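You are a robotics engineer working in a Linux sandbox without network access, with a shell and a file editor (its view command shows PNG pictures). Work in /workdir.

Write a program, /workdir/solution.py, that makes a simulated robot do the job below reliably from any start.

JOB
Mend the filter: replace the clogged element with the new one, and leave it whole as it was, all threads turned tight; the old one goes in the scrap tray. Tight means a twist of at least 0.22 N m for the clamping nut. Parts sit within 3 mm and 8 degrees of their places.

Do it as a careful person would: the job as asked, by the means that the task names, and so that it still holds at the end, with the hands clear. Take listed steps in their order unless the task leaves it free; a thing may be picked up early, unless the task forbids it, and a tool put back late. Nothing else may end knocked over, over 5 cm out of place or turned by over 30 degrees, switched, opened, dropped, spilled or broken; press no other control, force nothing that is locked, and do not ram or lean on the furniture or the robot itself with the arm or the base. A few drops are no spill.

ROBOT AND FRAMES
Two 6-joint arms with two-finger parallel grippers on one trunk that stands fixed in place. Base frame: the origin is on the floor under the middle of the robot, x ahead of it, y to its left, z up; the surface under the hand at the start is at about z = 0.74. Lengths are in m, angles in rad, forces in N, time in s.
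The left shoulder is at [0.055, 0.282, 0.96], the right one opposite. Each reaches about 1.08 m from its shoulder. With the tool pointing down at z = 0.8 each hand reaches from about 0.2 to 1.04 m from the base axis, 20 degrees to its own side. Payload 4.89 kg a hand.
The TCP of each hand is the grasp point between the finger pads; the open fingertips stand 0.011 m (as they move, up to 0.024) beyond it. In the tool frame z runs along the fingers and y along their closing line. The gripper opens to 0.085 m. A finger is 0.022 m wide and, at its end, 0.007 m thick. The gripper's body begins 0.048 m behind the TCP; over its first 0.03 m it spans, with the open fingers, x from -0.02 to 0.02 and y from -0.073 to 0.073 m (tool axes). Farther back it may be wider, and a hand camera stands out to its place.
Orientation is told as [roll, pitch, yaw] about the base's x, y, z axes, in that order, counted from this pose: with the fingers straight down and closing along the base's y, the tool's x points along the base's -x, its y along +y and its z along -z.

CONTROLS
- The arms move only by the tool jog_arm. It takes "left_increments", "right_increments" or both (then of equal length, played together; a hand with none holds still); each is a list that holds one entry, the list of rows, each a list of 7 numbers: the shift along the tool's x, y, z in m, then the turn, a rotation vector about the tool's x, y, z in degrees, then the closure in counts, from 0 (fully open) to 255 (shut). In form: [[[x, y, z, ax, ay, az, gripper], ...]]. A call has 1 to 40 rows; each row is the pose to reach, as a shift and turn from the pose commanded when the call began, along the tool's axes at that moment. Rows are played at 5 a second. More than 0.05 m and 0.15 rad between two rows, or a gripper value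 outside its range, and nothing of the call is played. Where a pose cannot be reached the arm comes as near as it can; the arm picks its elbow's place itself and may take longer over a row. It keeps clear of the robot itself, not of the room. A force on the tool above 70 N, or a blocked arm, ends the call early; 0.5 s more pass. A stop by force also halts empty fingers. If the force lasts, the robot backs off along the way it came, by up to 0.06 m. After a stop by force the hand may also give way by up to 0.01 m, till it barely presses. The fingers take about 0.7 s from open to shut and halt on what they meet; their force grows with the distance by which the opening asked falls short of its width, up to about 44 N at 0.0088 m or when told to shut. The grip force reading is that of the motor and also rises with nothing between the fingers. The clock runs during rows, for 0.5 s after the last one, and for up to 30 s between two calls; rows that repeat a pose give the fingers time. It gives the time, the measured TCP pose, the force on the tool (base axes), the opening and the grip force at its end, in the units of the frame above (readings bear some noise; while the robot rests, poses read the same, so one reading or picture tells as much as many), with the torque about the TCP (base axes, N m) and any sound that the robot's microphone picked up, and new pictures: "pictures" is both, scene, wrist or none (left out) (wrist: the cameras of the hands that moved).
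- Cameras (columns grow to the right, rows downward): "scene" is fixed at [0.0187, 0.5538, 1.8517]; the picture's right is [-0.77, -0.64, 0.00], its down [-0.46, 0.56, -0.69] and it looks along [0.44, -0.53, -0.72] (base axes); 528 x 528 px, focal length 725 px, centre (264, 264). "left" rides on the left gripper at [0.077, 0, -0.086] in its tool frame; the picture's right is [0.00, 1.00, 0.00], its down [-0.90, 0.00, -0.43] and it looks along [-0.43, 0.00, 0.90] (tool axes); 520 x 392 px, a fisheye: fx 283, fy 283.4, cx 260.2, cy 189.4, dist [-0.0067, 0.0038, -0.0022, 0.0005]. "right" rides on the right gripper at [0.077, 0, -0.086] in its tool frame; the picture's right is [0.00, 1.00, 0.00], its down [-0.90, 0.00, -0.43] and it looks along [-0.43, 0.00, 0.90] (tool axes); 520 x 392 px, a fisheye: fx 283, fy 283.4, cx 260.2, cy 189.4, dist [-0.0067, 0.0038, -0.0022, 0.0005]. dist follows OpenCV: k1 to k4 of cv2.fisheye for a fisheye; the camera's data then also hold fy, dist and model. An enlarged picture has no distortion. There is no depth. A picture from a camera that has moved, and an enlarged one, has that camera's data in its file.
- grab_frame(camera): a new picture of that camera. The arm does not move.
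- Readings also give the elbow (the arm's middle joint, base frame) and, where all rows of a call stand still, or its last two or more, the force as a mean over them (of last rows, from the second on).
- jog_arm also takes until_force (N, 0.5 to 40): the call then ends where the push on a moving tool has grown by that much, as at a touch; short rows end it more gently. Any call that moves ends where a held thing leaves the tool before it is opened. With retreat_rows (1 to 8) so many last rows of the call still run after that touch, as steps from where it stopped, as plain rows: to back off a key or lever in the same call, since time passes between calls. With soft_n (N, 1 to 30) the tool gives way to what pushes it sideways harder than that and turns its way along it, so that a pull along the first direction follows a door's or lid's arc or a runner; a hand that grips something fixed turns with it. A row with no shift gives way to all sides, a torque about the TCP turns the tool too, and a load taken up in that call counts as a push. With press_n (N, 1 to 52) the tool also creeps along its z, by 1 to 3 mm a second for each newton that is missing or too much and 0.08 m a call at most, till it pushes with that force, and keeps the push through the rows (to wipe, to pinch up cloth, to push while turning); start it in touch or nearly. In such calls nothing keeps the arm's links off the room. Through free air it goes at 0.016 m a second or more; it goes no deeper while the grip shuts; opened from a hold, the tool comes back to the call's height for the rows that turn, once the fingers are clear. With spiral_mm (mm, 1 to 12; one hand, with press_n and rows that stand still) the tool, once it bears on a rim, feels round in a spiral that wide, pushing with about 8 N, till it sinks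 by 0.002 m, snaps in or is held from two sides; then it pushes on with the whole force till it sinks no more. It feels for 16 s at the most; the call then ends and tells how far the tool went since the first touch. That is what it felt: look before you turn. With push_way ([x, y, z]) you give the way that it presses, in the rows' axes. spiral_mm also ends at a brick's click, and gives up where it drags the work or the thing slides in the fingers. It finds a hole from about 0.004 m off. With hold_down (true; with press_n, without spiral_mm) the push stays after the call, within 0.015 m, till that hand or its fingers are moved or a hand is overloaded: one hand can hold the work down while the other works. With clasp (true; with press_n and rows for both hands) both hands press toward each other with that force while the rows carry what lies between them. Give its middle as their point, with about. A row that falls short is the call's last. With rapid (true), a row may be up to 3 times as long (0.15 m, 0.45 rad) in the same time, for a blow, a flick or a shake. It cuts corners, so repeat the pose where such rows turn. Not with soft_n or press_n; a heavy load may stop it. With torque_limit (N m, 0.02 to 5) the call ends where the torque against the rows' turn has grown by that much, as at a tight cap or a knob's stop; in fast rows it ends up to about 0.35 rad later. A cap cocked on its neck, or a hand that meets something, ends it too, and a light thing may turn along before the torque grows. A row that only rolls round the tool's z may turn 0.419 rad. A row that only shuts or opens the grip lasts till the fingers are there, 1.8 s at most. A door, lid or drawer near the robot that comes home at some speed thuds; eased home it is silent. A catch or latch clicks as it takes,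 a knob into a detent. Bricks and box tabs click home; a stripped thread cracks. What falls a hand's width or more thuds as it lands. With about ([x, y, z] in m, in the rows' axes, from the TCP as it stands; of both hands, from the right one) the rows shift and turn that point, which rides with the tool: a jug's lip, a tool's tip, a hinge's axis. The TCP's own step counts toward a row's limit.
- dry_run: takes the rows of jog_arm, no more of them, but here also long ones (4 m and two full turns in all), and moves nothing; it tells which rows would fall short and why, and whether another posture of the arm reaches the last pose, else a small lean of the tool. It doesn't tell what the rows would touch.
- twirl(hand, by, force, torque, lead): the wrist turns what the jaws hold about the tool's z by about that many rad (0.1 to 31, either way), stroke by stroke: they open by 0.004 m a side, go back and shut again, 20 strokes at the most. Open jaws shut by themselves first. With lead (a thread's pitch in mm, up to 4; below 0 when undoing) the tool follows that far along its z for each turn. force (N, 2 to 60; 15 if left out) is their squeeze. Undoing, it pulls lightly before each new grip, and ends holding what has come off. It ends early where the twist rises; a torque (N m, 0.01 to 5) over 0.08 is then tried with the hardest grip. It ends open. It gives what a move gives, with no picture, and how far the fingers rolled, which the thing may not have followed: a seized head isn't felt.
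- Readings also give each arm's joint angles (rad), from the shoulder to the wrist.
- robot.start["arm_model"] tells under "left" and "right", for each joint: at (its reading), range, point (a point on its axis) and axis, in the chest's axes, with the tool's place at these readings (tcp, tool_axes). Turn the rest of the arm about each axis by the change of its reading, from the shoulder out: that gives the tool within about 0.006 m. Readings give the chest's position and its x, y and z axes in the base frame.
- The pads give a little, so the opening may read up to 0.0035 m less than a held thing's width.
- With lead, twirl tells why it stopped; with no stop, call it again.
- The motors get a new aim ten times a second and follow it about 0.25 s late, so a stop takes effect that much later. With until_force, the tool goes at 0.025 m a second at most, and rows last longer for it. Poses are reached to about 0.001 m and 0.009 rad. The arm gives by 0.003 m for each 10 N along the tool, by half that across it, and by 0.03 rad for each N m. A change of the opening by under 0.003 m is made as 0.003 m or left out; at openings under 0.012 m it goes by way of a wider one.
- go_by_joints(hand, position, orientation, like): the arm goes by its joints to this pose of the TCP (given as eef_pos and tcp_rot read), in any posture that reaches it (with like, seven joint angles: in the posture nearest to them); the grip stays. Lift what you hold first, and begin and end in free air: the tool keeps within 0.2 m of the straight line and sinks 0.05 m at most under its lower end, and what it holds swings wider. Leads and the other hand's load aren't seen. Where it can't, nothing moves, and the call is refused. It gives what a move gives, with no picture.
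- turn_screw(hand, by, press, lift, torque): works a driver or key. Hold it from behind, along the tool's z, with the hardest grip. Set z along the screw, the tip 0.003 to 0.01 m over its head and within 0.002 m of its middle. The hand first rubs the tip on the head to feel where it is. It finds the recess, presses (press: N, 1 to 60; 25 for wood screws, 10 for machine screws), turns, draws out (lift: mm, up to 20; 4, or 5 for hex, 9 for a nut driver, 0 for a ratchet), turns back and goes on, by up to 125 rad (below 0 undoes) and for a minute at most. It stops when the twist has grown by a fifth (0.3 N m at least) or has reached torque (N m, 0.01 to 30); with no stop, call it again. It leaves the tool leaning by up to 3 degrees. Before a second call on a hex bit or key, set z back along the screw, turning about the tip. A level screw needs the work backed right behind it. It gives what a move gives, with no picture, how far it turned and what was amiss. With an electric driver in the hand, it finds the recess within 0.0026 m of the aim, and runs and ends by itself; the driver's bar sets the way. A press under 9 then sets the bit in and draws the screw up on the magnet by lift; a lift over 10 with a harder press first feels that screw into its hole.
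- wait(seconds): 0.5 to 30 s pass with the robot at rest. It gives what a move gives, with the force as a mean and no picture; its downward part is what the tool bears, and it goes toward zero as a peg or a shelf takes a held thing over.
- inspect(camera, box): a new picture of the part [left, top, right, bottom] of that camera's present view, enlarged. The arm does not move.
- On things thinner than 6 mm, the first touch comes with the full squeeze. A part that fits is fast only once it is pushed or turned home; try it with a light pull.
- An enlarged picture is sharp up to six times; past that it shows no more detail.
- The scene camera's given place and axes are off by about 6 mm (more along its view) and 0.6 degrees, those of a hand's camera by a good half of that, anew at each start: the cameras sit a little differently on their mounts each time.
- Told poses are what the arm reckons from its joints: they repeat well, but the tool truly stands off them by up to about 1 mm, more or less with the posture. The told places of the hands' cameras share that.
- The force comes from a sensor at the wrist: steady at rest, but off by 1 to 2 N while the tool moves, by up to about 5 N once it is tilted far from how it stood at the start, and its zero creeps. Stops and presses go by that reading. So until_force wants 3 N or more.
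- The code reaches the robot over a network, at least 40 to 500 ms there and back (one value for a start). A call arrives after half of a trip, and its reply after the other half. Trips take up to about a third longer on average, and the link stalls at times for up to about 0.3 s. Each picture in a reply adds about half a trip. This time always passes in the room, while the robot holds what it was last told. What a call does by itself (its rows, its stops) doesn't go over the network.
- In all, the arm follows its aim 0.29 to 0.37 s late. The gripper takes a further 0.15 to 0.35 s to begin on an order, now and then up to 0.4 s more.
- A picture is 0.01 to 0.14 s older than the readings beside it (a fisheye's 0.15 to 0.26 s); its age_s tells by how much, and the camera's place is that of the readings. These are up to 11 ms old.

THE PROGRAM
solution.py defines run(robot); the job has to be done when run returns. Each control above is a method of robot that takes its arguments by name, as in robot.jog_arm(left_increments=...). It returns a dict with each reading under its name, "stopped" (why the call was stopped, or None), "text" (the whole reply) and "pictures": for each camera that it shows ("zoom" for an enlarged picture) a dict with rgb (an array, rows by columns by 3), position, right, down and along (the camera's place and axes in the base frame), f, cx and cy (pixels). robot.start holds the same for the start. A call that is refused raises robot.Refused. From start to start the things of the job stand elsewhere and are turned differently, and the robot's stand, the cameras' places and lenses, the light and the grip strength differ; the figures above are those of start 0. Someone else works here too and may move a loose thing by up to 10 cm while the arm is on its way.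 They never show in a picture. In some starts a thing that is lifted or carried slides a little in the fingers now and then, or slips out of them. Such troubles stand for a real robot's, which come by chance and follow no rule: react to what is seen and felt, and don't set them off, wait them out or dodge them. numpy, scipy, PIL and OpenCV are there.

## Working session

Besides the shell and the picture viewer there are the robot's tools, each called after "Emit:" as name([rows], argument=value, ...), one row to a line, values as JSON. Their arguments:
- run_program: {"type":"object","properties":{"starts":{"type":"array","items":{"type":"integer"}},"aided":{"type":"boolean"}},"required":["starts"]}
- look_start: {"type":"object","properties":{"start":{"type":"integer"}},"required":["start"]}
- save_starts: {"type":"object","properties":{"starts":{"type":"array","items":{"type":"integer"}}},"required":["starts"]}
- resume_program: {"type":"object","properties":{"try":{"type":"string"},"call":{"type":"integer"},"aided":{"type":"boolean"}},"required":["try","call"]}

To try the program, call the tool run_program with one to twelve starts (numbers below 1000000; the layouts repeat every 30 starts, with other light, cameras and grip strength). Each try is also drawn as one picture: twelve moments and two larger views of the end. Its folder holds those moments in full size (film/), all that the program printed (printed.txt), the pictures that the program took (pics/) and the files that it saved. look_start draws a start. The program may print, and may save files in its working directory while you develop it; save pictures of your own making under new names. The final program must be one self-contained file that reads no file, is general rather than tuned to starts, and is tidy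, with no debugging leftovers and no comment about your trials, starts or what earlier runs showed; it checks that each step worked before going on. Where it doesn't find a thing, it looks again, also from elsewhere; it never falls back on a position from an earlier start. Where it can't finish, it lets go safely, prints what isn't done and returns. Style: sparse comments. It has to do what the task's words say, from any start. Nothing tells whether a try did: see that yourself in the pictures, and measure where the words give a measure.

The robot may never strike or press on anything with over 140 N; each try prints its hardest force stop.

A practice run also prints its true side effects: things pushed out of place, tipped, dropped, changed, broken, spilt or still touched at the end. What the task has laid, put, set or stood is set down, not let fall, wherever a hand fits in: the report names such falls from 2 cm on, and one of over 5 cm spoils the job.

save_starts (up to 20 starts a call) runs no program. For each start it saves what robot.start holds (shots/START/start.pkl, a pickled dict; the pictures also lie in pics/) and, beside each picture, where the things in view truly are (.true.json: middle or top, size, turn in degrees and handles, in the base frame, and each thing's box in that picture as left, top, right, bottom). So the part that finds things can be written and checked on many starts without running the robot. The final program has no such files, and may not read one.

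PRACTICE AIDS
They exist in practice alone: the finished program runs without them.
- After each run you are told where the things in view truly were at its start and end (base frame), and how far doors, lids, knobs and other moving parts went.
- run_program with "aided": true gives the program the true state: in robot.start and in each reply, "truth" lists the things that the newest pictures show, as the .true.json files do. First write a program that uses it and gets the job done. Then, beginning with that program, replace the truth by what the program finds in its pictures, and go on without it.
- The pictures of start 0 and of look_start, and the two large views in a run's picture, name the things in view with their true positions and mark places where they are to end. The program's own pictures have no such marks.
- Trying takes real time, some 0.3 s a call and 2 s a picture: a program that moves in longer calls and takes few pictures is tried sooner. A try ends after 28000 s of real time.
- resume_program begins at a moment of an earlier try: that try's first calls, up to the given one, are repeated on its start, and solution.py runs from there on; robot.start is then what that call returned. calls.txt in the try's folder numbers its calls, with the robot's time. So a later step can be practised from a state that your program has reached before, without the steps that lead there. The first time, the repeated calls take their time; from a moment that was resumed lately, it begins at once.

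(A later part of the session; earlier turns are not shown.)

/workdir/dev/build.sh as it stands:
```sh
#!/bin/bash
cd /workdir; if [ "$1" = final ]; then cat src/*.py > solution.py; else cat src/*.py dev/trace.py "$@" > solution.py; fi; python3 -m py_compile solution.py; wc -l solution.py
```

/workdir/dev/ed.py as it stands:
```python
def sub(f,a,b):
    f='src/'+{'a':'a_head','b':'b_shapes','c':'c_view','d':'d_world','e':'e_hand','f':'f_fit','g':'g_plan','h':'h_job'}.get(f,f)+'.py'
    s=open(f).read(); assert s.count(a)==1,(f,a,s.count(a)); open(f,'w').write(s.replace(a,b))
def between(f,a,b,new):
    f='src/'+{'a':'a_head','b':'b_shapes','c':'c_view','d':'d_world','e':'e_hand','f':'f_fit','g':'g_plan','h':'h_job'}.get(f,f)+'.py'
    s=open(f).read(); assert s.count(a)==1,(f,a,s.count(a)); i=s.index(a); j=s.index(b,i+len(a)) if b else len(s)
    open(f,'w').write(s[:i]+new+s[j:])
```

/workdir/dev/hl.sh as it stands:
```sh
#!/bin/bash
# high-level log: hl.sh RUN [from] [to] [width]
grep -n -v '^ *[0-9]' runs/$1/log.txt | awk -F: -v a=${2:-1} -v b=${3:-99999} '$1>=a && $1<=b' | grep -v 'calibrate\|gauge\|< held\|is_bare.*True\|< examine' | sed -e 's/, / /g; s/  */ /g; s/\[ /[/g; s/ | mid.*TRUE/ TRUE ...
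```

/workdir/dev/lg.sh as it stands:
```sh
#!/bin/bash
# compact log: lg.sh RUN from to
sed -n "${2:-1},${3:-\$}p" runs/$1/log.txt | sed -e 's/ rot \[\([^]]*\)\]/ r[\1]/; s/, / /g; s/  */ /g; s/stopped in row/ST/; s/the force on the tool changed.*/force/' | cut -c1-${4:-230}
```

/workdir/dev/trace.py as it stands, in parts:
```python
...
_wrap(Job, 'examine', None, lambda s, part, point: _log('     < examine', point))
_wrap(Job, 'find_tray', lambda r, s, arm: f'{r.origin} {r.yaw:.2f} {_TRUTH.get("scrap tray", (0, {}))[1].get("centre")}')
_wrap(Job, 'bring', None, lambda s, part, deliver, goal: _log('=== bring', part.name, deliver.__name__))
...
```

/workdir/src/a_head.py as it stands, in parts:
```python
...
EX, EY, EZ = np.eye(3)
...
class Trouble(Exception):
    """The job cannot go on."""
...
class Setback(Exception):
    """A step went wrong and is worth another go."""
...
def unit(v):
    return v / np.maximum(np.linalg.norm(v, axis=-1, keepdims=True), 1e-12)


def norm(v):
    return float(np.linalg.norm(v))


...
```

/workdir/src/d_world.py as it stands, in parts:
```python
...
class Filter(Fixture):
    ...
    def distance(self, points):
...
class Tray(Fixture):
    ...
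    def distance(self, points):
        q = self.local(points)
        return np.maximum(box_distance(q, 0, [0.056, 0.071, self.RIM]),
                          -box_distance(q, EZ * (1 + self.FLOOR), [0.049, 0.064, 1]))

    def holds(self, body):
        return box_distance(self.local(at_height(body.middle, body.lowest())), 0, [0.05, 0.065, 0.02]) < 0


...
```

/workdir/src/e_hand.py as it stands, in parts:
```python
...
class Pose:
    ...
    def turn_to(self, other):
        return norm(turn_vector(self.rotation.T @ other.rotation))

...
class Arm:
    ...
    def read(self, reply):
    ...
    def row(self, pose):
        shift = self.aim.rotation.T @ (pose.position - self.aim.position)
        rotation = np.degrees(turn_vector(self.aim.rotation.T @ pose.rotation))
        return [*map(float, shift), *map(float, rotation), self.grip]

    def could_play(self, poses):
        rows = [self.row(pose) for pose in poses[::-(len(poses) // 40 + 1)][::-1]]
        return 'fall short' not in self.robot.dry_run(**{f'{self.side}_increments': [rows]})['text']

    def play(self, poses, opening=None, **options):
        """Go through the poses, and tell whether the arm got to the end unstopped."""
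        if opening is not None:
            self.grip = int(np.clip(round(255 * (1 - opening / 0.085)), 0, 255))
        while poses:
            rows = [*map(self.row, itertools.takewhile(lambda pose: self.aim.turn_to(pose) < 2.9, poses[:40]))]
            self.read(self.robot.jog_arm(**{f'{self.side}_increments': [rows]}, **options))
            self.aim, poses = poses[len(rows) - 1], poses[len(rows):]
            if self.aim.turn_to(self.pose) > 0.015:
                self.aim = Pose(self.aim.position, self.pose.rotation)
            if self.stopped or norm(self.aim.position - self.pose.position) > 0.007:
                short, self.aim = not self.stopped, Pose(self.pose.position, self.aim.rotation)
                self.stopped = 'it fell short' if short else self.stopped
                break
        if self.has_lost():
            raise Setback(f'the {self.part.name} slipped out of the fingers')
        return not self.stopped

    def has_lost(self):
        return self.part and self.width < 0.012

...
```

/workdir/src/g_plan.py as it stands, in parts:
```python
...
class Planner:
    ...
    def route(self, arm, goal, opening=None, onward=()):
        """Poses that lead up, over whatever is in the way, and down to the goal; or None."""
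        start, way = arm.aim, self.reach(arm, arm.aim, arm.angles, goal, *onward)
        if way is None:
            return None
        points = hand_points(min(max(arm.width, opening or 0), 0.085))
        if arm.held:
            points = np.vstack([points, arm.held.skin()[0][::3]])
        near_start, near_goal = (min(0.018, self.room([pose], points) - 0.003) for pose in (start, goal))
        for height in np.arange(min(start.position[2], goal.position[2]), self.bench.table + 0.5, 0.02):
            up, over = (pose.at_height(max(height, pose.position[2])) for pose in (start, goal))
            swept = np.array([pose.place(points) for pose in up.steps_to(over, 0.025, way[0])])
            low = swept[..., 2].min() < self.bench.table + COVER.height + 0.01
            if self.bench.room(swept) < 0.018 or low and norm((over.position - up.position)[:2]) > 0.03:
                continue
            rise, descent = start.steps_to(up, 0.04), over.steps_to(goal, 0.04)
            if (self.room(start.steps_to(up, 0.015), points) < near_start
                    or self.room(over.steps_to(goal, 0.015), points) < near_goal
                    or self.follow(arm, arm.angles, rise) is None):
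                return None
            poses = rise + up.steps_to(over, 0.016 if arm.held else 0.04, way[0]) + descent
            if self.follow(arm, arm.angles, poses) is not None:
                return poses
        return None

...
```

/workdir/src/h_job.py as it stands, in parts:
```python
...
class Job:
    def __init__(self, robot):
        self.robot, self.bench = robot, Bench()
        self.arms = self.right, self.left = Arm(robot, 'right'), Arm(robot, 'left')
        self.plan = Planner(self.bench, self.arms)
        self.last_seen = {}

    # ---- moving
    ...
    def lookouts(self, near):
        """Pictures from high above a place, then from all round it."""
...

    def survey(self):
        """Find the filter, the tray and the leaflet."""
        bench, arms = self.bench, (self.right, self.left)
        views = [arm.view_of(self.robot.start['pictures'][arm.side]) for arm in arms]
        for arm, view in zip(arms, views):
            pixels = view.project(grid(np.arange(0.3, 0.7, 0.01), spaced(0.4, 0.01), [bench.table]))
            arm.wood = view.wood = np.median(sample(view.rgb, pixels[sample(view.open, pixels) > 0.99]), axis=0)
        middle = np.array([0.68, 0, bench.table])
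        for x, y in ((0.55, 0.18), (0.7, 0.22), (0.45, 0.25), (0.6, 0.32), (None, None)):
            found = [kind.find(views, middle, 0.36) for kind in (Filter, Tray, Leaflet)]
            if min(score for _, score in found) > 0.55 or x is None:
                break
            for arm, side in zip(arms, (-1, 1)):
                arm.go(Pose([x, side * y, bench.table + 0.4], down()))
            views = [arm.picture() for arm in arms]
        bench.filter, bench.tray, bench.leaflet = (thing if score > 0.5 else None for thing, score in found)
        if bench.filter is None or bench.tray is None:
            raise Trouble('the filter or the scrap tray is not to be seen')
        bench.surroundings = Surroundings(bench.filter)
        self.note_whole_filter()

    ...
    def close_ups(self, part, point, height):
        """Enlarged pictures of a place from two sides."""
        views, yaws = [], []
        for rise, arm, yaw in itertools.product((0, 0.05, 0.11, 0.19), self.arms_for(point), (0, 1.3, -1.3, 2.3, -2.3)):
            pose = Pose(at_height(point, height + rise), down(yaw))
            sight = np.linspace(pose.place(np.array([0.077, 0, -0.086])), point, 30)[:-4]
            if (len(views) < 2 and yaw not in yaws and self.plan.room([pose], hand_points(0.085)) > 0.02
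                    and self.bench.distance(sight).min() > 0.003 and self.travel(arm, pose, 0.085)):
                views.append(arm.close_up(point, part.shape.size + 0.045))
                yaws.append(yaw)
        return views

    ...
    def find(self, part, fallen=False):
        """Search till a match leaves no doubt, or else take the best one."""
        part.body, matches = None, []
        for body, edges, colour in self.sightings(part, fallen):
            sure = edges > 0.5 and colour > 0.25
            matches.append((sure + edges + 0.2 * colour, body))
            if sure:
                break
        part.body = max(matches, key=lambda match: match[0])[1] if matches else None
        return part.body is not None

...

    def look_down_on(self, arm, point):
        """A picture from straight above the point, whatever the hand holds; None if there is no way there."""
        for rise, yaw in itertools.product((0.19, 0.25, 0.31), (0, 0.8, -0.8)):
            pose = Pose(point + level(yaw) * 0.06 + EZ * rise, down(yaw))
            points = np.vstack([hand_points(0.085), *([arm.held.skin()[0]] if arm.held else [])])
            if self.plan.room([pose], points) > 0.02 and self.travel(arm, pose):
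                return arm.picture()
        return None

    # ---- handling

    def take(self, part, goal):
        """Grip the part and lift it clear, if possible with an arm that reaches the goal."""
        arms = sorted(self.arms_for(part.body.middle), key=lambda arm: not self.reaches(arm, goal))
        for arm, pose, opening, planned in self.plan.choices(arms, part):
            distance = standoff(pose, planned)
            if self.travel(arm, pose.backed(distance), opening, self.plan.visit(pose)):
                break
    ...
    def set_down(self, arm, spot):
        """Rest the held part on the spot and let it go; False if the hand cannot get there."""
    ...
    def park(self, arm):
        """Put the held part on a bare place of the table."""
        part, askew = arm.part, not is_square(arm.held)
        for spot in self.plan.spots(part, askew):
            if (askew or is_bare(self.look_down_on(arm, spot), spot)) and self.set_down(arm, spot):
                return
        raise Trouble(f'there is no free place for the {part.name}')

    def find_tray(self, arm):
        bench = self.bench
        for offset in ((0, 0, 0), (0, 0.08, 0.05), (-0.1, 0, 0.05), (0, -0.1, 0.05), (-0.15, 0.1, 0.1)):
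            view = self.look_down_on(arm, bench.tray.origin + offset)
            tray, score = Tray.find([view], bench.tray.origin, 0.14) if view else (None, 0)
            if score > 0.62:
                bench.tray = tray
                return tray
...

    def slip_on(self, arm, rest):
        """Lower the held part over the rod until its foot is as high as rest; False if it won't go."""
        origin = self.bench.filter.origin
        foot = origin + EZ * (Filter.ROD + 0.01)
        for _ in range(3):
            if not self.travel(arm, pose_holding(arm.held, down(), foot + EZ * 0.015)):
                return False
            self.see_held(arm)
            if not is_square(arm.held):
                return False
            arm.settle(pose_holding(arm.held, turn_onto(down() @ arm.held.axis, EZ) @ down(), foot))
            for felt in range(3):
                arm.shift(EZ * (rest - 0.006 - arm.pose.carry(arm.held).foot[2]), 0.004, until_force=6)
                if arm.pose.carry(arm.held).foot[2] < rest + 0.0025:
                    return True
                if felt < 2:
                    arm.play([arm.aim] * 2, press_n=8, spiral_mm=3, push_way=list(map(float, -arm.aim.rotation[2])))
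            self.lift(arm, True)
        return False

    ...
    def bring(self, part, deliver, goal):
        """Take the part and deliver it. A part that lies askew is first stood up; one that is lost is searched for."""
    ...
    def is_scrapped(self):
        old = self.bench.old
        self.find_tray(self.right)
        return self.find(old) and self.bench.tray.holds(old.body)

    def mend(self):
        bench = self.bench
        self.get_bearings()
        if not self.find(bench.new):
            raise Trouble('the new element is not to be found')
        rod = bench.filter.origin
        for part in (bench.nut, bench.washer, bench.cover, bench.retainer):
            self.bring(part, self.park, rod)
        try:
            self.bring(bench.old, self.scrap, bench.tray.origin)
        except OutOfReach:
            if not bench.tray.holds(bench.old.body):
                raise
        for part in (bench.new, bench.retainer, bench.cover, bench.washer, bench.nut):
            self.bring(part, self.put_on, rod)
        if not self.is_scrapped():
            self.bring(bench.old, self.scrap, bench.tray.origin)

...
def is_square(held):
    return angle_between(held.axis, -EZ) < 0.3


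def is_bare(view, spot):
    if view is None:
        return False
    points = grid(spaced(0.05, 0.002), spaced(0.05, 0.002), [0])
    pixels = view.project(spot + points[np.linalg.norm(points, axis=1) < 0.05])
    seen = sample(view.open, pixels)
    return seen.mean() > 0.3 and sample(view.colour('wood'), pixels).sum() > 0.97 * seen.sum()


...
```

```bash
cd /workdir && python3 - <<'E'
exec(open('dev/ed.py').read())
between('e','''    def could_play''','''    def play''','''    def could_play(self, poses):
        rows = np.array([self.row(pose) for pose in poses[::-(len(poses) // 40 + 1)][::-1]])
        for last, rotation in zip(rows[:, 3:6], rows[1:, 3:6]):
            if norm(rotation - last) > 180:
                rotation -= 360 * unit(rotation)
        rows = [[*row[:6], self.grip] for row in rows.tolist()]
        return 'fall short' not in self.robot.dry_run(**{f'{self.side}_increments': [rows]})['text']

''')
between('e','''            if self.aim.turn_to(self.pose) > 0.015:''','''        if self.has_lost():''','''            if not self.stopped and self.lags():
                self.read(self.robot.wait(seconds=0.5))
                self.stopped = 'it fell short' if self.lags() else ''
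            if self.aim.turn_to(self.pose) > 0.015:
                self.aim = Pose(self.aim.position, self.pose.rotation)
            if self.stopped:
                self.aim = Pose(self.pose.position, self.aim.rotation)
                break
''')
sub('e','''    def has_lost(self):''','''    def lags(self):
        return norm(self.aim.position - self.pose.position) > 0.007

    def has_lost(self):''')
sub('g','0.016 if arm.held','0.025 if arm.held')
sub('h','''        part.body, matches = None, []
''','''        matches = []
''')
sub('h','self.bench.distance(sight).min()','self.bench.distance(sight, but=part).min()')
between('h','''    def look_down_on''','''    # ---- handling''','''    def find_tray(self):
        for view in self.lookouts(self.bench.tray.origin):
            tray, score = Tray.find([view], self.bench.tray.origin, 0.14)
            if score > 0.62:
                self.bench.tray = tray
                return tray
        raise Trouble('the scrap tray is not to be found')

''')
between('h','''        part, askew = arm.part''','''    def slip_on''','''        part, askew = arm.part, not is_square(arm.held)
        spots = sorted(self.plan.spots(part, askew), key=lambda spot: not (askew or is_bare(self.overview, spot)))
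        if not any(self.set_down(arm, spot) for spot in spots):
            raise Trouble(f'there is no free place for the {part.name}')

    def scrap(self, arm):
        part = arm.part
        if not self.set_down(arm, self.bench.tray.origin + EZ * Tray.FLOOR):
            self.park(arm)
        if not self.find_tray().holds(part.body):
            raise Setback(f'the {part.name} is not in the tray')

''')
sub('h','''    if view is None:
        return False
''','')
sub('h','''        self.last_seen = {}
''','''        self.last_seen, self.overview = {}, None
''')
sub('h','''        self.find_tray(self.right)
''','''        self.find_tray()
''')
sub('h','''            self.bring(part, self.park, rod)
        try:
''','''            self.overview = next(self.lookouts(rod - EX * 0.12))
            self.bring(part, self.park, rod)
        self.find_tray()
        try:
''')
E
sed -i "s/_wrap(Job, 'find_tray', lambda r, s, arm:/_wrap(Job, 'find_tray', lambda r, s:/" dev/trace.py; grep -n "def get_bearings" -A16 src/h_job.py; grep -n "def sightings" -A14 src/h_job.py
```

```text
108:    def get_bearings(self):
109-        bench = self.bench
110-        self.survey()
111-        bench.filter = self.gauge(self.left)
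112-        bench.table = bench.filter.origin[2]
113-        self.note_whole_filter()
114-        self.right.bias = bench.filter.origin - self.gauge(self.right).origin
115-        view = next(self.lookouts(bench.filter.origin))
116-        for name in ('tray', 'leaflet'):
117-            thing = getattr(bench, name)
118-            if thing:
119-                found, score = thing.find([view], at_height(thing.origin, bench.table), 0.03)
120-                setattr(bench, name, found if score > 0.6 else thing)
121-
122-    def confirm(self, arm, part):
123-        """Look closely at where the part should be and note how it lies; its body is None if it isn't there."""
124-        body = part.body
195:    def sightings(self, part, fallen):
196-        """Matches for the part, beginning where it was last seen."""
197-        bench, tried = self.bench, []
198-        near = at_height(self.last_seen.get(part, bench.filter.origin + EY * 0.14), bench.table)
199-        if fallen:
200-            yield from self.examine_rod(part)
201-        for view in self.lookouts(near):
202-            places = sorted(blobs(view, part, bench), key=lambda blob: norm(blob[1] - near) / 0.3 - np.log(blob[0]))
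203-            for point in [point for _, point in places if all(norm(point - other) > 0.025 for other in tried)][:2]:
204-                tried.append(point)
205-                yield from self.examine(part, point)
206-
207-    def find(self, part, fallen=False):
208-        """Search till a match leaves no doubt, or else take the best one."""
209-        matches = []
```

```bash
cd /workdir && dev/hl.sh 029_start6 700 940 | grep -v '> find\|=== find' | cut -c1-150; dev/lg.sh 029_start6 716 727 170
```

```text
700: > fit new element mid=[0.6935 0.0407 0.9588] ax=[0.002 0.009 1. ] e=0.71 c=0.50 TRUE [0.693 0.04 0.958] tilt 179 yaw -91.0
701: > see_held new element tool: mid=[0.0003 0. 0.0411] ax=[-0.004 0.002 -1. ] TRUE [0.693 0.04 0.958] tilt 179 yaw -91.0
708: > fit new element mid=[0.6964 0.0409 0.8202] ax=[-0.016 -0.003 1. ] e=0.66 c=0.90
709:=== bring retainer put_on
710: > choice right p=[0.5058 -0.0991 0.771 ] z=[-0.01 -0.01 -1. ] x=[-1. 0. 0.01] open=0.054
714: > fit retainer mid=[0.5062 -0.0991 0.7508] ax=[-0.002 0.003 1. ] e=0.77 c=1.00
725:=== STAGED DROP retainer [0.6584 0.0134 0.9469]
726:=== PRINT Trying again: the retainer slipped out of the fingers.
737: > fit cover mid=[0.527 0.0995 0.7869] ax=[0.002 0.001 1. ] e=0.79 c=0.85
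747: > fit clogged element mid=[0.7299 -0.2012 0.7761] ax=[0.002 0.003 1. ] e=0.71 c=0.82
757: > fit nut mid=[0.5469 0.0007 0.7526] ax=[0.006 -0.002 1. ] e=0.66 c=0.62
764: > fit retainer mid=[0.695 0.0405 0.8573] ax=[-0.288 -0.061 0.956] e=0.25 c=0.00
772: > fit retainer mid=[0.6304 -0.0993 0.7513] ax=[0.001 0.025 1. ] e=0.67 c=0.88
782: > fit washer mid=[0.4453 0.0216 0.744 ] ax=[-0.013 -0.003 1. ] e=0.70 c=0.86
784: > choice right p=[0.6304 -0.099 0.7713] z=[0. -0.01 -1. ] x=[-1. 0. -0.] open=0.054
787: > fit retainer mid=[0.6306 -0.0991 0.7512] ax=[-0.002 0.004 1. ] e=0.76 c=1.00
799: > fit retainer mid=[0.6967 0.0411 0.9377] ax=[-0.007 -0.009 1. ] e=0.76 c=1.00
800: > see_held retainer tool: mid=[-0.0007 0.0003 0.0199] ax=[0.001 -0.009 -1. ] world: mid=[0.6966 0.0411 0.9377] ax=[-0.006 -0.007 1. ]
806: > fit retainer mid=[0.6967 0.0404 0.8566] ax=[-0.002 0.003 1. ] e=0.67 c=0.91 TRUE [0.695 0.04 0.857] tilt 0 yaw -93.0
807:=== bring cover put_on
808: > choice right p=[0.5271 0.0995 0.823 ] z=[-0. -0. -1.] x=[-1. 0. 0.] open=0.075
811: > fit cover mid=[0.5269 0.0996 0.7874] ax=[0.002 0. 1. ] e=0.75 c=0.97 TRUE [0.526 0.098 0.787] tilt 0 yaw -179.0
822:=== STAGED DROP cover [0.6943 0.0408 1.0098]
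823:=== PRINT Trying again: the cover slipped out of the fingers.
831: > fit cover mid=[0.6929 0.0374 0.8227] ax=[0.039 0.148 0.988] e=0.24 c=0.00 TRUE [0.39 0.164 0.766] tilt 90 yaw -112.0
850: > fit cover mid=[0.3913 0.1643 0.7656] ax=[0.93 -0.368 0.012] e=0.75 c=0.99 TRUE [0.39 0.164 0.766] tilt 90 yaw -112.0
861: > fit clogged element mid=[0.7298 -0.2013 0.7766] ax=[-0. 0.002 1. ] e=0.72 c=0.77 TRUE [0.729 -0.202 0.776] tilt 180 yaw -104.0
871: > fit nut mid=[0.5469 0.0008 0.7522] ax=[-0.003 -0.011 1. ] e=0.62 c=0.59 TRUE [0.546 0.0 0.752] tilt 0 yaw 28.0
881: > fit washer mid=[0.4451 0.0216 0.7446] ax=[-0.01 0.001 1. ] e=0.71 c=0.85 TRUE [0.444 0.021 0.744] tilt 0 yaw -96.0
883: > choice left p=[0.4203 0.1528 0.7704] z=[-0.65 0.26 -0.71] x=[-0.66 0.26 0.7 ] open=0.075
887: > fit cover mid=[0.3909 0.1645 0.7656] ax=[0.929 -0.369 0.001] e=0.79 c=0.98 TRUE [0.39 0.164 0.766] tilt 90 yaw -112.0
899: > fit cover mid=[0.4654 -0.1385 0.8424] ax=[0.01 0.012 1. ] e=0.77 c=0.98 TRUE [0.463 -0.139 0.842] tilt 0 yaw -156.0
900: > see_held cover tool: mid=[0.0186 -0.0003 0.0257] ax=[-0.707 0.008 -0.707] TRUE [0.463 -0.139 0.842] tilt 0 yaw -156.0
906: > fit cover mid=[0.4648 -0.1384 0.7871] ax=[0. 0.004 1. ] e=0.77 c=0.97 TRUE [0.463 -0.139 0.787] tilt 0 yaw -158.0
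907: > choice right p=[0.4648 -0.1383 0.8231] z=[-0. -0. -1.] x=[-1. 0. 0.] open=0.075
911: > fit cover mid=[0.4642 -0.1379 0.7868] ax=[0. 0.002 1. ] e=0.69 c=0.97 TRUE [0.463 -0.139 0.787] tilt 0 yaw -158.0
921: > fit cover mid=[0.6968 0.0409 0.973 ] ax=[-0.009 -0.003 1. ] e=0.75 c=1.00 TRUE [0.696 0.04 0.973] tilt 1 yaw -157.0
922: > see_held cover tool: mid=[-0.0001 0.0006 0.0364] ax=[0.002 -0.003 -1. ] TRUE [0.696 0.04 0.973] tilt 1 yaw -157.0
931: > fit cover mid=[0.6965 0.0411 0.8288] ax=[-0. 0.001 1. ] e=0.81 c=0.97 TRUE [0.696 0.04 0.829] tilt 0 yaw -157.0
932:=== bring washer put_on
933: > choice right p=[0.445 0.0216 0.7657] z=[0. 0. -1.] x=[-1. 0. -0.] open=0.045
936: > fit washer mid=[0.4453 0.0217 0.7444] ax=[0. -0. 1.] e=0.76 c=0.88 TRUE [0.444 0.021 0.744] tilt 0 yaw -96.0
 483 1465.2 jog_ r n=2 g=93 p [0.506 -0.0999 0.8073] r[-0.012 0.002 0.0] F [-0.4 -1.0 1.2] T [0.15 -0.07 -0.01] w 0.0543 
 484 1466.3 jog_ r n=2 g=93 p [0.5053 -0.0988 0.807] r[-0.005 0.007 0.0] F [-0.5 -0.4 1.1] T [0.06 -0.09 0.0] w 0.0543 
 485 1467.5 jog_ r n=2 g=93 p [0.5061 -0.0995 0.8069] r[-0.005 0.007 0.0] F [-0.5 -0.2 0.9] T [0.03 -0.07 -0.01] w 0.0543 
 486 1468.7 jog_ r n=2 g=93 p [0.5061 -0.0995 0.8069] r[-0.005 0.007 0.0] F [-0.5 -0.4 0.9] T [0.05 -0.08 0.0] w 0.0543 
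 487 1471.1 jog_ r n=8 g=93 {'until_force': 6} p [0.5051 -0.0995 0.7718] r[-0.005 0.007 0.0] F [-0.2 -0.5 1.5] T [0.08 -0.04 0.02] w 0.0543 
 488 1472.8 jog_ r n=3 g=255 p [0.5052 -0.0995 0.7719] r[-0.005 0.007 0.0] F [0.1 -0.5 1.7] T [0.09 -0.04 0.02] w 0.0319 
 489 1474.8 jog_ r n=2 g=255 {'until_force': 20} p [0.5051 -0.0994 0.8011] r[-0.005 0.007 0.0] F [-0.1 -0.7 -0.5] T [0.1 -0.01 -0.02] w 0.0319 
 490 1479.2 jog_ r n=16 g=135 p [0.6584 0.0135 0.9469] r[-0.002 0.0 0.0] F [-0.2 -0.7 0.9] T [0.1 -0.05 -0.01] w 0.04 ['heard: thud']
 491 1481.4 jog_ r n=4 g=255 p [0.6584 0.0134 0.9469] r[-0.002 0.0 0.0] F [-0.1 -1.0 1.0] T [0.14 -0.04 -0.01] w 0.0 
=== STAGED DROP retainer [0.6584 0.0134 0.9469]
=== PRINT Trying again: the retainer slipped out of the fingers.
 492 1483.4 jog_ r n=3 g=99 p [0.6584 0.0134 0.9469] r[-0.002 0.0 0.0] F [-0.2 -1.0 0.9] T [0.14 -0.05 -0.01] w 0.0529 
```

```bash
cd /workdir && python3 - <<'E'
exec(open('dev/ed.py').read())
sub('h','''    def survey(self):''','''    def overlook(self, point):
        for view in self.lookouts(point):
            return view
        raise Trouble('no hand can get above the table')

    def survey(self):''')
sub('h','view = next(self.lookouts(bench.filter.origin))','view = self.overlook(bench.filter.origin)')
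sub('h','next(self.lookouts(rod - EX * 0.12))','self.overlook(rod - EX * 0.12)')
E
dev/build.sh; cat > dev/sum.sh <<'E'
#!/bin/bash
# one line per run of a batch
for r in $(ls -d runs/$1_* | sort -V); do echo "$r: dry=$(grep -c '> dry_run' $r/log.txt) notbare=$(grep -c 'is_bare.*False' $r/log.txt) $(grep 'PRINT\|Traceback' $r/log.txt | sed 's/=== PRINT //; s/Trying again: the//' | tr '\n' ' ' | cut -c1-250)"; done
E
chmod +x dev/sum.sh
```

```text
1579 solution.py
```

Emit:
run_program(starts=[200,201,202,203,204,205,206,207,208,209,210,211])

```text
start 200: the program ran to its end; ended at 793 s after 274 calls; force stops 0; side effects: none; picture: runs/030_start200/film.png
truly, at the start (base frame, m): new element middle [0.674, 0.13, 0.772], turned 91.0 degrees; filter cover middle [0.595, 0.04, 0.829], turned -90.0 degrees; sealing washer middle [0.595, 0.04, 0.88], turned -90.0 degrees; clamping nut middle [0.595, 0.04, 0.897], turned -90.0 degrees; scrap tray top [0.625, -0.2, 0.744], turned -90.0 degrees; scrap tray middle [0.625, -0.2, 0.757], turned -90.0 degrees; leaflet middle [0.817, 0.131, 0.873], turned -93.0 degrees
truly, at the end (base frame, m): new element middle [0.595, 0.039, 0.82], turned 91.0 degrees; filter cover middle [0.595, 0.04, 0.829], turned -92.0 degrees; sealing washer middle [0.595, 0.04, 0.88], turned -99.0 degrees; clamping nut middle [0.595, 0.04, 0.897], turned 62.0 degrees; clogged element middle [0.626, -0.202, 0.776], turned -87.0 degrees; scrap tray top [0.625, -0.2, 0.744], turned -90.0 degrees; round coil middle [0.555, 0.629, 0.758], turned -90.0 degrees; scrap tray middle [0.625, -0.2, 0.757], turned -90.0 degrees
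The filter is mended.

start 201: the program ran to its end; ended at 839 s after 274 calls; force stops 0; side effects: none; picture: runs/030_start201/film.png
truly, at the start (base frame, m): new element middle [0.646, 0.16, 0.772], turned 160.0 degrees; filter cover middle [0.695, 0.04, 0.829], turned -90.0 degrees; sealing washer middle [0.695, 0.04, 0.88], turned -90.0 degrees; clamping nut middle [0.695, 0.04, 0.897], turned -90.0 degrees; scrap tray top [0.725, -0.2, 0.744], turned -90.0 degrees
truly, at the end (base frame, m): new element middle [0.695, 0.04, 0.82], turned 160.0 degrees; filter cover middle [0.694, 0.04, 0.829], turned -82.0 degrees; sealing washer middle [0.695, 0.04, 0.88], turned -96.0 degrees; clamping nut middle [0.695, 0.04, 0.897], turned 58.0 degrees; clogged element middle [0.727, -0.201, 0.776], turned -98.0 degrees; scrap tray top [0.725, -0.2, 0.744], turned -90.0 degrees
The filter is mended.

start 202: the program ran to its end; ended at 893 s after 273 calls; force stops 0; side effects: none; picture: runs/030_start202/film.png
truly, at the start (base frame, m): new element middle [0.53, 0.11, 0.772], turned -163.0 degrees; filter cover middle [0.695, 0.04, 0.829], turned -90.0 degrees; sealing washer middle [0.695, 0.04, 0.88], turned -90.0 degrees; clamping nut middle [0.695, 0.04, 0.897], turned -90.0 degrees; scrap tray top [0.725, -0.2, 0.744], turned -90.0 degrees; scrap tray middle [0.725, -0.2, 0.757], turned -90.0 degrees
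truly, at the end (base frame, m): new element middle [0.695, 0.04, 0.82], turned -163.0 degrees; filter cover middle [0.695, 0.04, 0.829], turned -87.0 degrees; sealing washer middle [0.694, 0.04, 0.88], turned -93.0 degrees; clamping nut middle [0.695, 0.04, 0.897], turned -118.0 degrees; clogged element middle [0.727, -0.201, 0.776], turned -87.0 degrees; scrap tray top [0.725, -0.2, 0.744], turned -90.0 degrees
The filter is mended.

start 203: the program ran to its end; ended at 936 s after 280 calls; force stops 0; side effects: none; picture: runs/030_start203/film.png
truly, at the start (base frame, m): new element middle [0.853, 0.172, 0.772], turned 141.0 degrees; filter cover middle [0.745, -0.01, 0.829], turned -90.0 degrees; clamping nut middle [0.745, -0.01, 0.897], turned -90.0 degrees; scrap tray top [0.775, -0.25, 0.744], turned -90.0 degrees
truly, at the end (base frame, m): new element middle [0.745, -0.01, 0.82], turned 141.0 degrees; filter cover middle [0.745, -0.01, 0.829], turned -82.0 degrees; sealing washer middle [0.744, -0.01, 0.88], turned -98.0 degrees; clamping nut middle [0.745, -0.01, 0.897], turned -126.0 degrees; clogged element middle [0.775, -0.251, 0.776], turned -83.0 degrees; scrap tray top [0.775, -0.25, 0.744], turned -90.0 degrees
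The filter is mended.

start 204: the program ran to its end; ended at 1058 s after 398 calls; force stops 0; side effects: none; picture: runs/030_start204/film.png
truly, at the start (base frame, m): new element middle [0.654, 0.193, 0.772], turned -93.0 degrees; filter cover middle [0.595, 0.04, 0.829], turned -90.0 degrees; sealing washer middle [0.595, 0.04, 0.88], turned -90.0 degrees; clamping nut middle [0.595, 0.04, 0.897], turned -90.0 degrees; scrap tray top [0.625, -0.2, 0.744], turned -90.0 degrees
truly, at the end (base frame, m): new element middle [0.595, 0.039, 0.82], turned -94.0 degrees; element retainer middle [0.595, 0.04, 0.857], turned -90.0 degrees; filter cover middle [0.595, 0.04, 0.829], turned 169.0 degrees; sealing washer middle [0.595, 0.04, 0.88], turned -87.0 degrees; clamping nut middle [0.595, 0.04, 0.897], turned -89.0 degrees; clogged element middle [0.626, -0.202, 0.776], turned -89.0 degrees; scrap tray top [0.625, -0.2, 0.744], turned -90.0 degrees; round coil middle [0.555, 0.629, 0.758], turned -90.0 degrees; scrap tray middle [0.625, -0.2, 0.757], turned -90.0 degrees
Trying again: the cover slipped out of the fingers.
The filter is mended.

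start 205: the program ran to its end; ended at 962 s after 281 calls; force stops 0; side effects: none; picture: runs/030_start205/film.png
truly, at the start (base frame, m): new element middle [0.548, -0.001, 0.772], turned 129.0 degrees; filter cover middle [0.645, 0.04, 0.829], turned -90.0 degrees; sealing washer middle [0.645, 0.04, 0.88], turned -90.0 degrees; clamping nut middle [0.645, 0.04, 0.897], turned -90.0 degrees; scrap tray top [0.675, -0.2, 0.744], turned -90.0 degrees
truly, at the end (base frame, m): new element middle [0.645, 0.04, 0.82], turned 129.0 degrees; filter cover middle [0.646, 0.04, 0.829], turned -91.0 degrees; sealing washer middle [0.645, 0.04, 0.88], turned -95.0 degrees; clamping nut middle [0.645, 0.04, 0.897], turned -121.0 degrees; clogged element middle [0.676, -0.201, 0.776], turned -95.0 degrees; scrap tray top [0.675, -0.2, 0.744], turned -90.0 degrees
The filter is mended.

start 206: the program ran to its end; ended at 876 s after 340 calls; force stops 0; side effects: none; picture: runs/030_start206/film.png
truly, at the start (base frame, m): new element middle [0.555, 0.249, 0.772], turned 10.0 degrees; filter cover middle [0.595, 0.04, 0.829], turned -90.0 degrees; sealing washer middle [0.595, 0.04, 0.88], turned -90.0 degrees; clamping nut middle [0.595, 0.04, 0.897], turned -90.0 degrees; scrap tray top [0.625, -0.2, 0.744], turned -90.0 degrees; scrap tray middle [0.625, -0.2, 0.757], turned -90.0 degrees
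truly, at the end (base frame, m): new element middle [0.595, 0.04, 0.82], turned 10.0 degrees; filter cover middle [0.595, 0.04, 0.829], turned -88.0 degrees; sealing washer middle [0.596, 0.04, 0.88], turned -100.0 degrees; clamping nut middle [0.595, 0.04, 0.897], turned 78.0 degrees; clogged element middle [0.626, -0.202, 0.776], turned -92.0 degrees; scrap tray top [0.625, -0.2, 0.744], turned -90.0 degrees; round coil middle [0.555, 0.629, 0.758], turned -90.0 degrees; scrap tray middle [0.625, -0.2, 0.757], turned -90.0 degrees
Trying again: the retainer is gone from its place.
The filter is mended.

start 207: the program ran to its end; ended at 890 s after 297 calls; force stops 0; side effects: none; picture: runs/030_start207/film.png
truly, at the start (base frame, m): new element middle [0.551, 0.203, 0.772], turned -85.0 degrees; filter cover middle [0.595, -0.06, 0.829], turned -90.0 degrees; sealing washer middle [0.595, -0.06, 0.88], turned -90.0 degrees; clamping nut middle [0.595, -0.06, 0.897], turned -90.0 degrees; scrap tray top [0.625, -0.3, 0.744], turned -90.0 degrees
truly, at the end (base frame, m): new element middle [0.595, -0.06, 0.82], turned -85.0 degrees; filter cover middle [0.595, -0.06, 0.829], turned -101.0 degrees; sealing washer middle [0.595, -0.06, 0.88], turned -92.0 degrees; clamping nut middle [0.595, -0.06, 0.897], turned -109.0 degrees; clogged element middle [0.627, -0.302, 0.776], turned -89.0 degrees; scrap tray top [0.625, -0.3, 0.744], turned -90.0 degrees; round coil middle [0.555, 0.529, 0.758], turned -90.0 degrees; scrap tray middle [0.625, -0.3, 0.757], turned -90.0 degrees
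The filter is mended.

start 208: the program ran to its end; ended at 866 s after 278 calls; force stops 0; side effects: none; picture: runs/030_start208/film.png
truly, at the start (base frame, m): new element middle [0.642, 0.204, 0.772], turned 1.0 degrees; filter cover middle [0.595, 0.04, 0.829], turned -90.0 degrees; sealing washer middle [0.595, 0.04, 0.88], turned -90.0 degrees; clamping nut middle [0.595, 0.04, 0.897], turned -90.0 degrees; scrap tray top [0.625, -0.2, 0.744], turned -90.0 degrees; scrap tray middle [0.625, -0.2, 0.757], turned -90.0 degrees
truly, at the end (base frame, m): new element middle [0.595, 0.04, 0.82], turned 1.0 degrees; filter cover middle [0.595, 0.04, 0.829], turned -90.0 degrees; sealing washer middle [0.595, 0.04, 0.88], turned -87.0 degrees; clamping nut middle [0.595, 0.04, 0.897], turned -123.0 degrees; clogged element middle [0.625, -0.2, 0.776], turned -93.0 degrees; scrap tray top [0.625, -0.2, 0.744], turned -90.0 degrees; round coil middle [0.555, 0.629, 0.758], turned -90.0 degrees; scrap tray middle [0.625, -0.2, 0.757], turned -90.0 degrees
The filter is mended.

start 209: the program ran to its end; ended at 834 s after 273 calls; force stops 0; side effects: none; picture: runs/030_start209/film.png
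truly, at the start (base frame, m): new element middle [0.655, 0.182, 0.772], turned -55.0 degrees; filter cover middle [0.595, 0.04, 0.829], turned -90.0 degrees; clamping nut middle [0.595, 0.04, 0.897], turned -90.0 degrees; scrap tray top [0.625, -0.2, 0.744], turned -90.0 degrees
truly, at the end (base frame, m): new element middle [0.595, 0.04, 0.82], turned -55.0 degrees; filter cover middle [0.595, 0.04, 0.829], turned -85.0 degrees; sealing washer middle [0.595, 0.04, 0.88], turned -78.0 degrees; clamping nut middle [0.595, 0.04, 0.897], turned 68.0 degrees; clogged element middle [0.627, -0.201, 0.776], turned -94.0 degrees; scrap tray top [0.625, -0.2, 0.744], turned -90.0 degrees; round coil middle [0.555, 0.629, 0.758], turned -90.0 degrees; scrap tray middle [0.625, -0.2, 0.757], turned -90.0 degrees
The filter is mended.

start 210: the program ran to its end; ended at 831 s after 276 calls; force stops 0; side effects: none; picture: runs/030_start210/film.png
truly, at the start (base frame, m): new element middle [0.669, 0.113, 0.772], turned 125.0 degrees; filter cover middle [0.595, -0.01, 0.829], turned -90.0 degrees; sealing washer middle [0.595, -0.01, 0.88], turned -90.0 degrees; clamping nut middle [0.595, -0.01, 0.897], turned -90.0 degrees; scrap tray top [0.625, -0.25, 0.744], turned -90.0 degrees; scrap tray middle [0.625, -0.25, 0.757], turned -90.0 degrees
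truly, at the end (base frame, m): new element middle [0.595, -0.01, 0.82], turned 126.0 degrees; filter cover middle [0.595, -0.01, 0.829], turned -93.0 degrees; sealing washer middle [0.595, -0.01, 0.88], turned -89.0 degrees; clamping nut middle [0.595, -0.01, 0.897], turned 70.0 degrees; clogged element middle [0.626, -0.25, 0.776], turned -96.0 degrees; scrap tray top [0.625, -0.25, 0.744], turned -90.0 degrees; round coil middle [0.555, 0.579, 0.758], turned -90.0 degrees; scrap tray middle [0.625, -0.25, 0.757], turned -90.0 degrees
The filter is mended.

start 211: the program ran to its end; ended at 856 s after 282 calls; force stops 0; side effects: none; picture: runs/030_start211/film.png
truly, at the start (base frame, m): new element middle [0.523, 0.095, 0.772], turned 150.0 degrees; filter cover middle [0.595, 0.04, 0.829], turned -90.0 degrees; sealing washer middle [0.595, 0.04, 0.88], turned -90.0 degrees; clamping nut middle [0.595, 0.04, 0.897], turned -90.0 degrees; scrap tray top [0.625, -0.2, 0.744], turned -90.0 degrees; scrap tray middle [0.625, -0.2, 0.757], turned -90.0 degrees; leaflet middle [0.779, 0.124, 0.873], turned -83.0 degrees
truly, at the end (base frame, m): new element middle [0.595, 0.04, 0.82], turned 150.0 degrees; filter cover middle [0.595, 0.04, 0.829], turned -80.0 degrees; sealing washer middle [0.595, 0.04, 0.88], turned -97.0 degrees; clamping nut middle [0.595, 0.04, 0.897], turned -121.0 degrees; clogged element middle [0.626, -0.201, 0.776], turned -96.0 degrees; scrap tray top [0.625, -0.2, 0.744], turned -90.0 degrees; round coil middle [0.555, 0.629, 0.758], turned -90.0 degrees; scrap tray middle [0.625, -0.2, 0.757], turned -90.0 degrees
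The filter is mended.
```

```bash
cd /workdir; dev/sum.sh 030; dev/hl.sh 030_start206 | grep -B6 -A22 'is gone' | cut -c1-140; n=$(grep -n slipped runs/030_start204/log.txt | cut -d: -f1); dev/lg.sh 030_start204 $((n-4)) $n 200; grep -c twir runs/030_*/log.txt | tr '\n' ' '
```

```text
runs/030_start200: dry=0 notbare=0 The filter is mended. 
runs/030_start201: dry=0 notbare=0 The filter is mended. 
runs/030_start202: dry=0 notbare=1 The filter is mended. 
runs/030_start203: dry=0 notbare=0 The filter is mended. 
runs/030_start204: dry=0 notbare=2  cover slipped out of the fingers. The filter is mended. 
runs/030_start205: dry=0 notbare=0 The filter is mended. 
runs/030_start206: dry=0 notbare=0  retainer is gone from its place. The filter is mended. 
runs/030_start207: dry=0 notbare=0 The filter is mended. 
runs/030_start208: dry=0 notbare=0 The filter is mended. 
runs/030_start209: dry=0 notbare=0 The filter is mended. 
runs/030_start210: dry=0 notbare=0 The filter is mended. 
runs/030_start211: dry=0 notbare=1 The filter is mended. 
222: > fit new element mid=[0.5941 0.0392 0.9585] ax=[0.006 0.009 1. ] e=0.71 c=0.52
223: > see_held new element tool: mid=[-0.0003 -0.0001 0.0414] ax=[0.002 0.004 -1. ] world: mid=[0.594 0.0392 0.9587] ax=[0.005 0.009 1. ]
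232: > fit new element mid=[0.5943 0.0402 0.8198] ax=[0.001 -0.001 1. ] e=0.73 c=0.87
233:=== bring retainer put_on
234: > choice right p=[0.4052 -0.0997 0.7706] z=[0. 0. -1.] x=[-1. 0. -0.] open=0.054
238: > fit retainer mid=[0.3932 -0.114 0.7505] ax=[-0.004 -0.001 1. ] e=0.06 c=0.00
239:=== PRINT Trying again: the retainer is gone from its place.
240:=== find cover [0.4048 0.1007 0.7869]
248: > fit cover mid=[0.4047 0.1005 0.787 ] ax=[-0.001 -0.001 1. ] e=0.79 c=0.99
249: > find cover mid=[0.4047 0.1005 0.787 ] ax=[-0.001 -0.001 1. ]
250:=== find clogged element [0.6268 -0.202 0.7758]
258: > fit clogged element mid=[0.6266 -0.2023 0.7758] ax=[-0.001 0.001 1. ] e=0.76 c=0.85
259: > find clogged element mid=[0.6266 -0.2023 0.7758] ax=[-0.001 0.001 1. ]
260:=== find nut [0.4451 -0.0003 0.7524]
268: > fit nut mid=[0.445 -0.0006 0.7529] ax=[0.001 0.015 1. ] e=0.64 c=0.71
269: > find nut mid=[0.4451 -0.0005 0.7528] ax=[0.001 0.007 1. ]
270:=== find retainer [0.4053 -0.0996 0.7506]
275: > fit retainer mid=[0.5938 0.0402 0.8557] ax=[-0.272 0.022 0.962] e=0.24 c=0.02
283: > fit retainer mid=[0.3381 -0.1105 0.7508] ax=[0.012 0.015 1. ] e=0.74 c=0.74
284: > find retainer mid=[0.3381 -0.1104 0.7508] ax=[0.006 0.006 1. ]
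285:=== find washer [0.3453 0.0194 0.7444]
293: > fit washer mid=[0.3454 0.0199 0.744 ] ax=[-0.004 -0.005 1. ] e=0.74 c=0.87
294: > find washer mid=[0.3454 0.0199 0.7441] ax=[-0.002 -0.001 1. ]
295: > choice right p=[0.3382 -0.1103 0.7708] z=[-0.01 -0.01 -1. ] x=[-1. 0. 0.01] open=0.054
298: > fit retainer mid=[0.3381 -0.1104 0.7502] ax=[0. 0.001 1. ] e=0.79 c=1.00
310: > fit retainer mid=[0.5941 0.0407 0.9353] ax=[-0.009 -0.004 1. ] e=0.76 c=1.00
311: > see_held retainer tool: mid=[-0.0006 0.0007 0.021 ] ax=[0.006 -0.004 -1. ] world: mid=[0.594 0.0407 0.9354] ax=[-0.008 -0.004 1. ]
318: > fit retainer mid=[0.5951 0.0402 0.8561] ax=[-0.001 0.001 1. ] e=0.67 c=0.90
319:=== bring cover put_on
 > is_bare [ 0.4444 -0.1599 0.7402] True [0.0s]
 > is_bare [ 0.3244 -0.1199 0.7402] True [0.0s]
 > is_bare [ 0.3844 -0.1599 0.7402] True [0.0s]
 83 386.6 jog_ r n=17 g=255 p [0.4346 0.026 0.9993] r[0.0 0.002 0.054] F [-0.1 -0.3 -0.2] T [0.07 -0.02 0.0] w 0.0113 ST 9 (right hand): the held thing left the tool; the commanded pose is now the mea
=== PRINT Trying again: the cover slipped out of the fingers.
runs/030_start200/log.txt:6 runs/030_start201/log.txt:6 runs/030_start202/log.txt:6 runs/030_start203/log.txt:6 runs/030_start204/log.txt:6 runs/030_start205/log.txt:6 runs/030_start206/log.txt:6 runs/030_start207/log.txt:6 runs/030_start208/log.txt:6 runs/030_start209/log.txt:6 runs/030_start210/log.txt:6 runs/030_start211/log.txt:6 
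```

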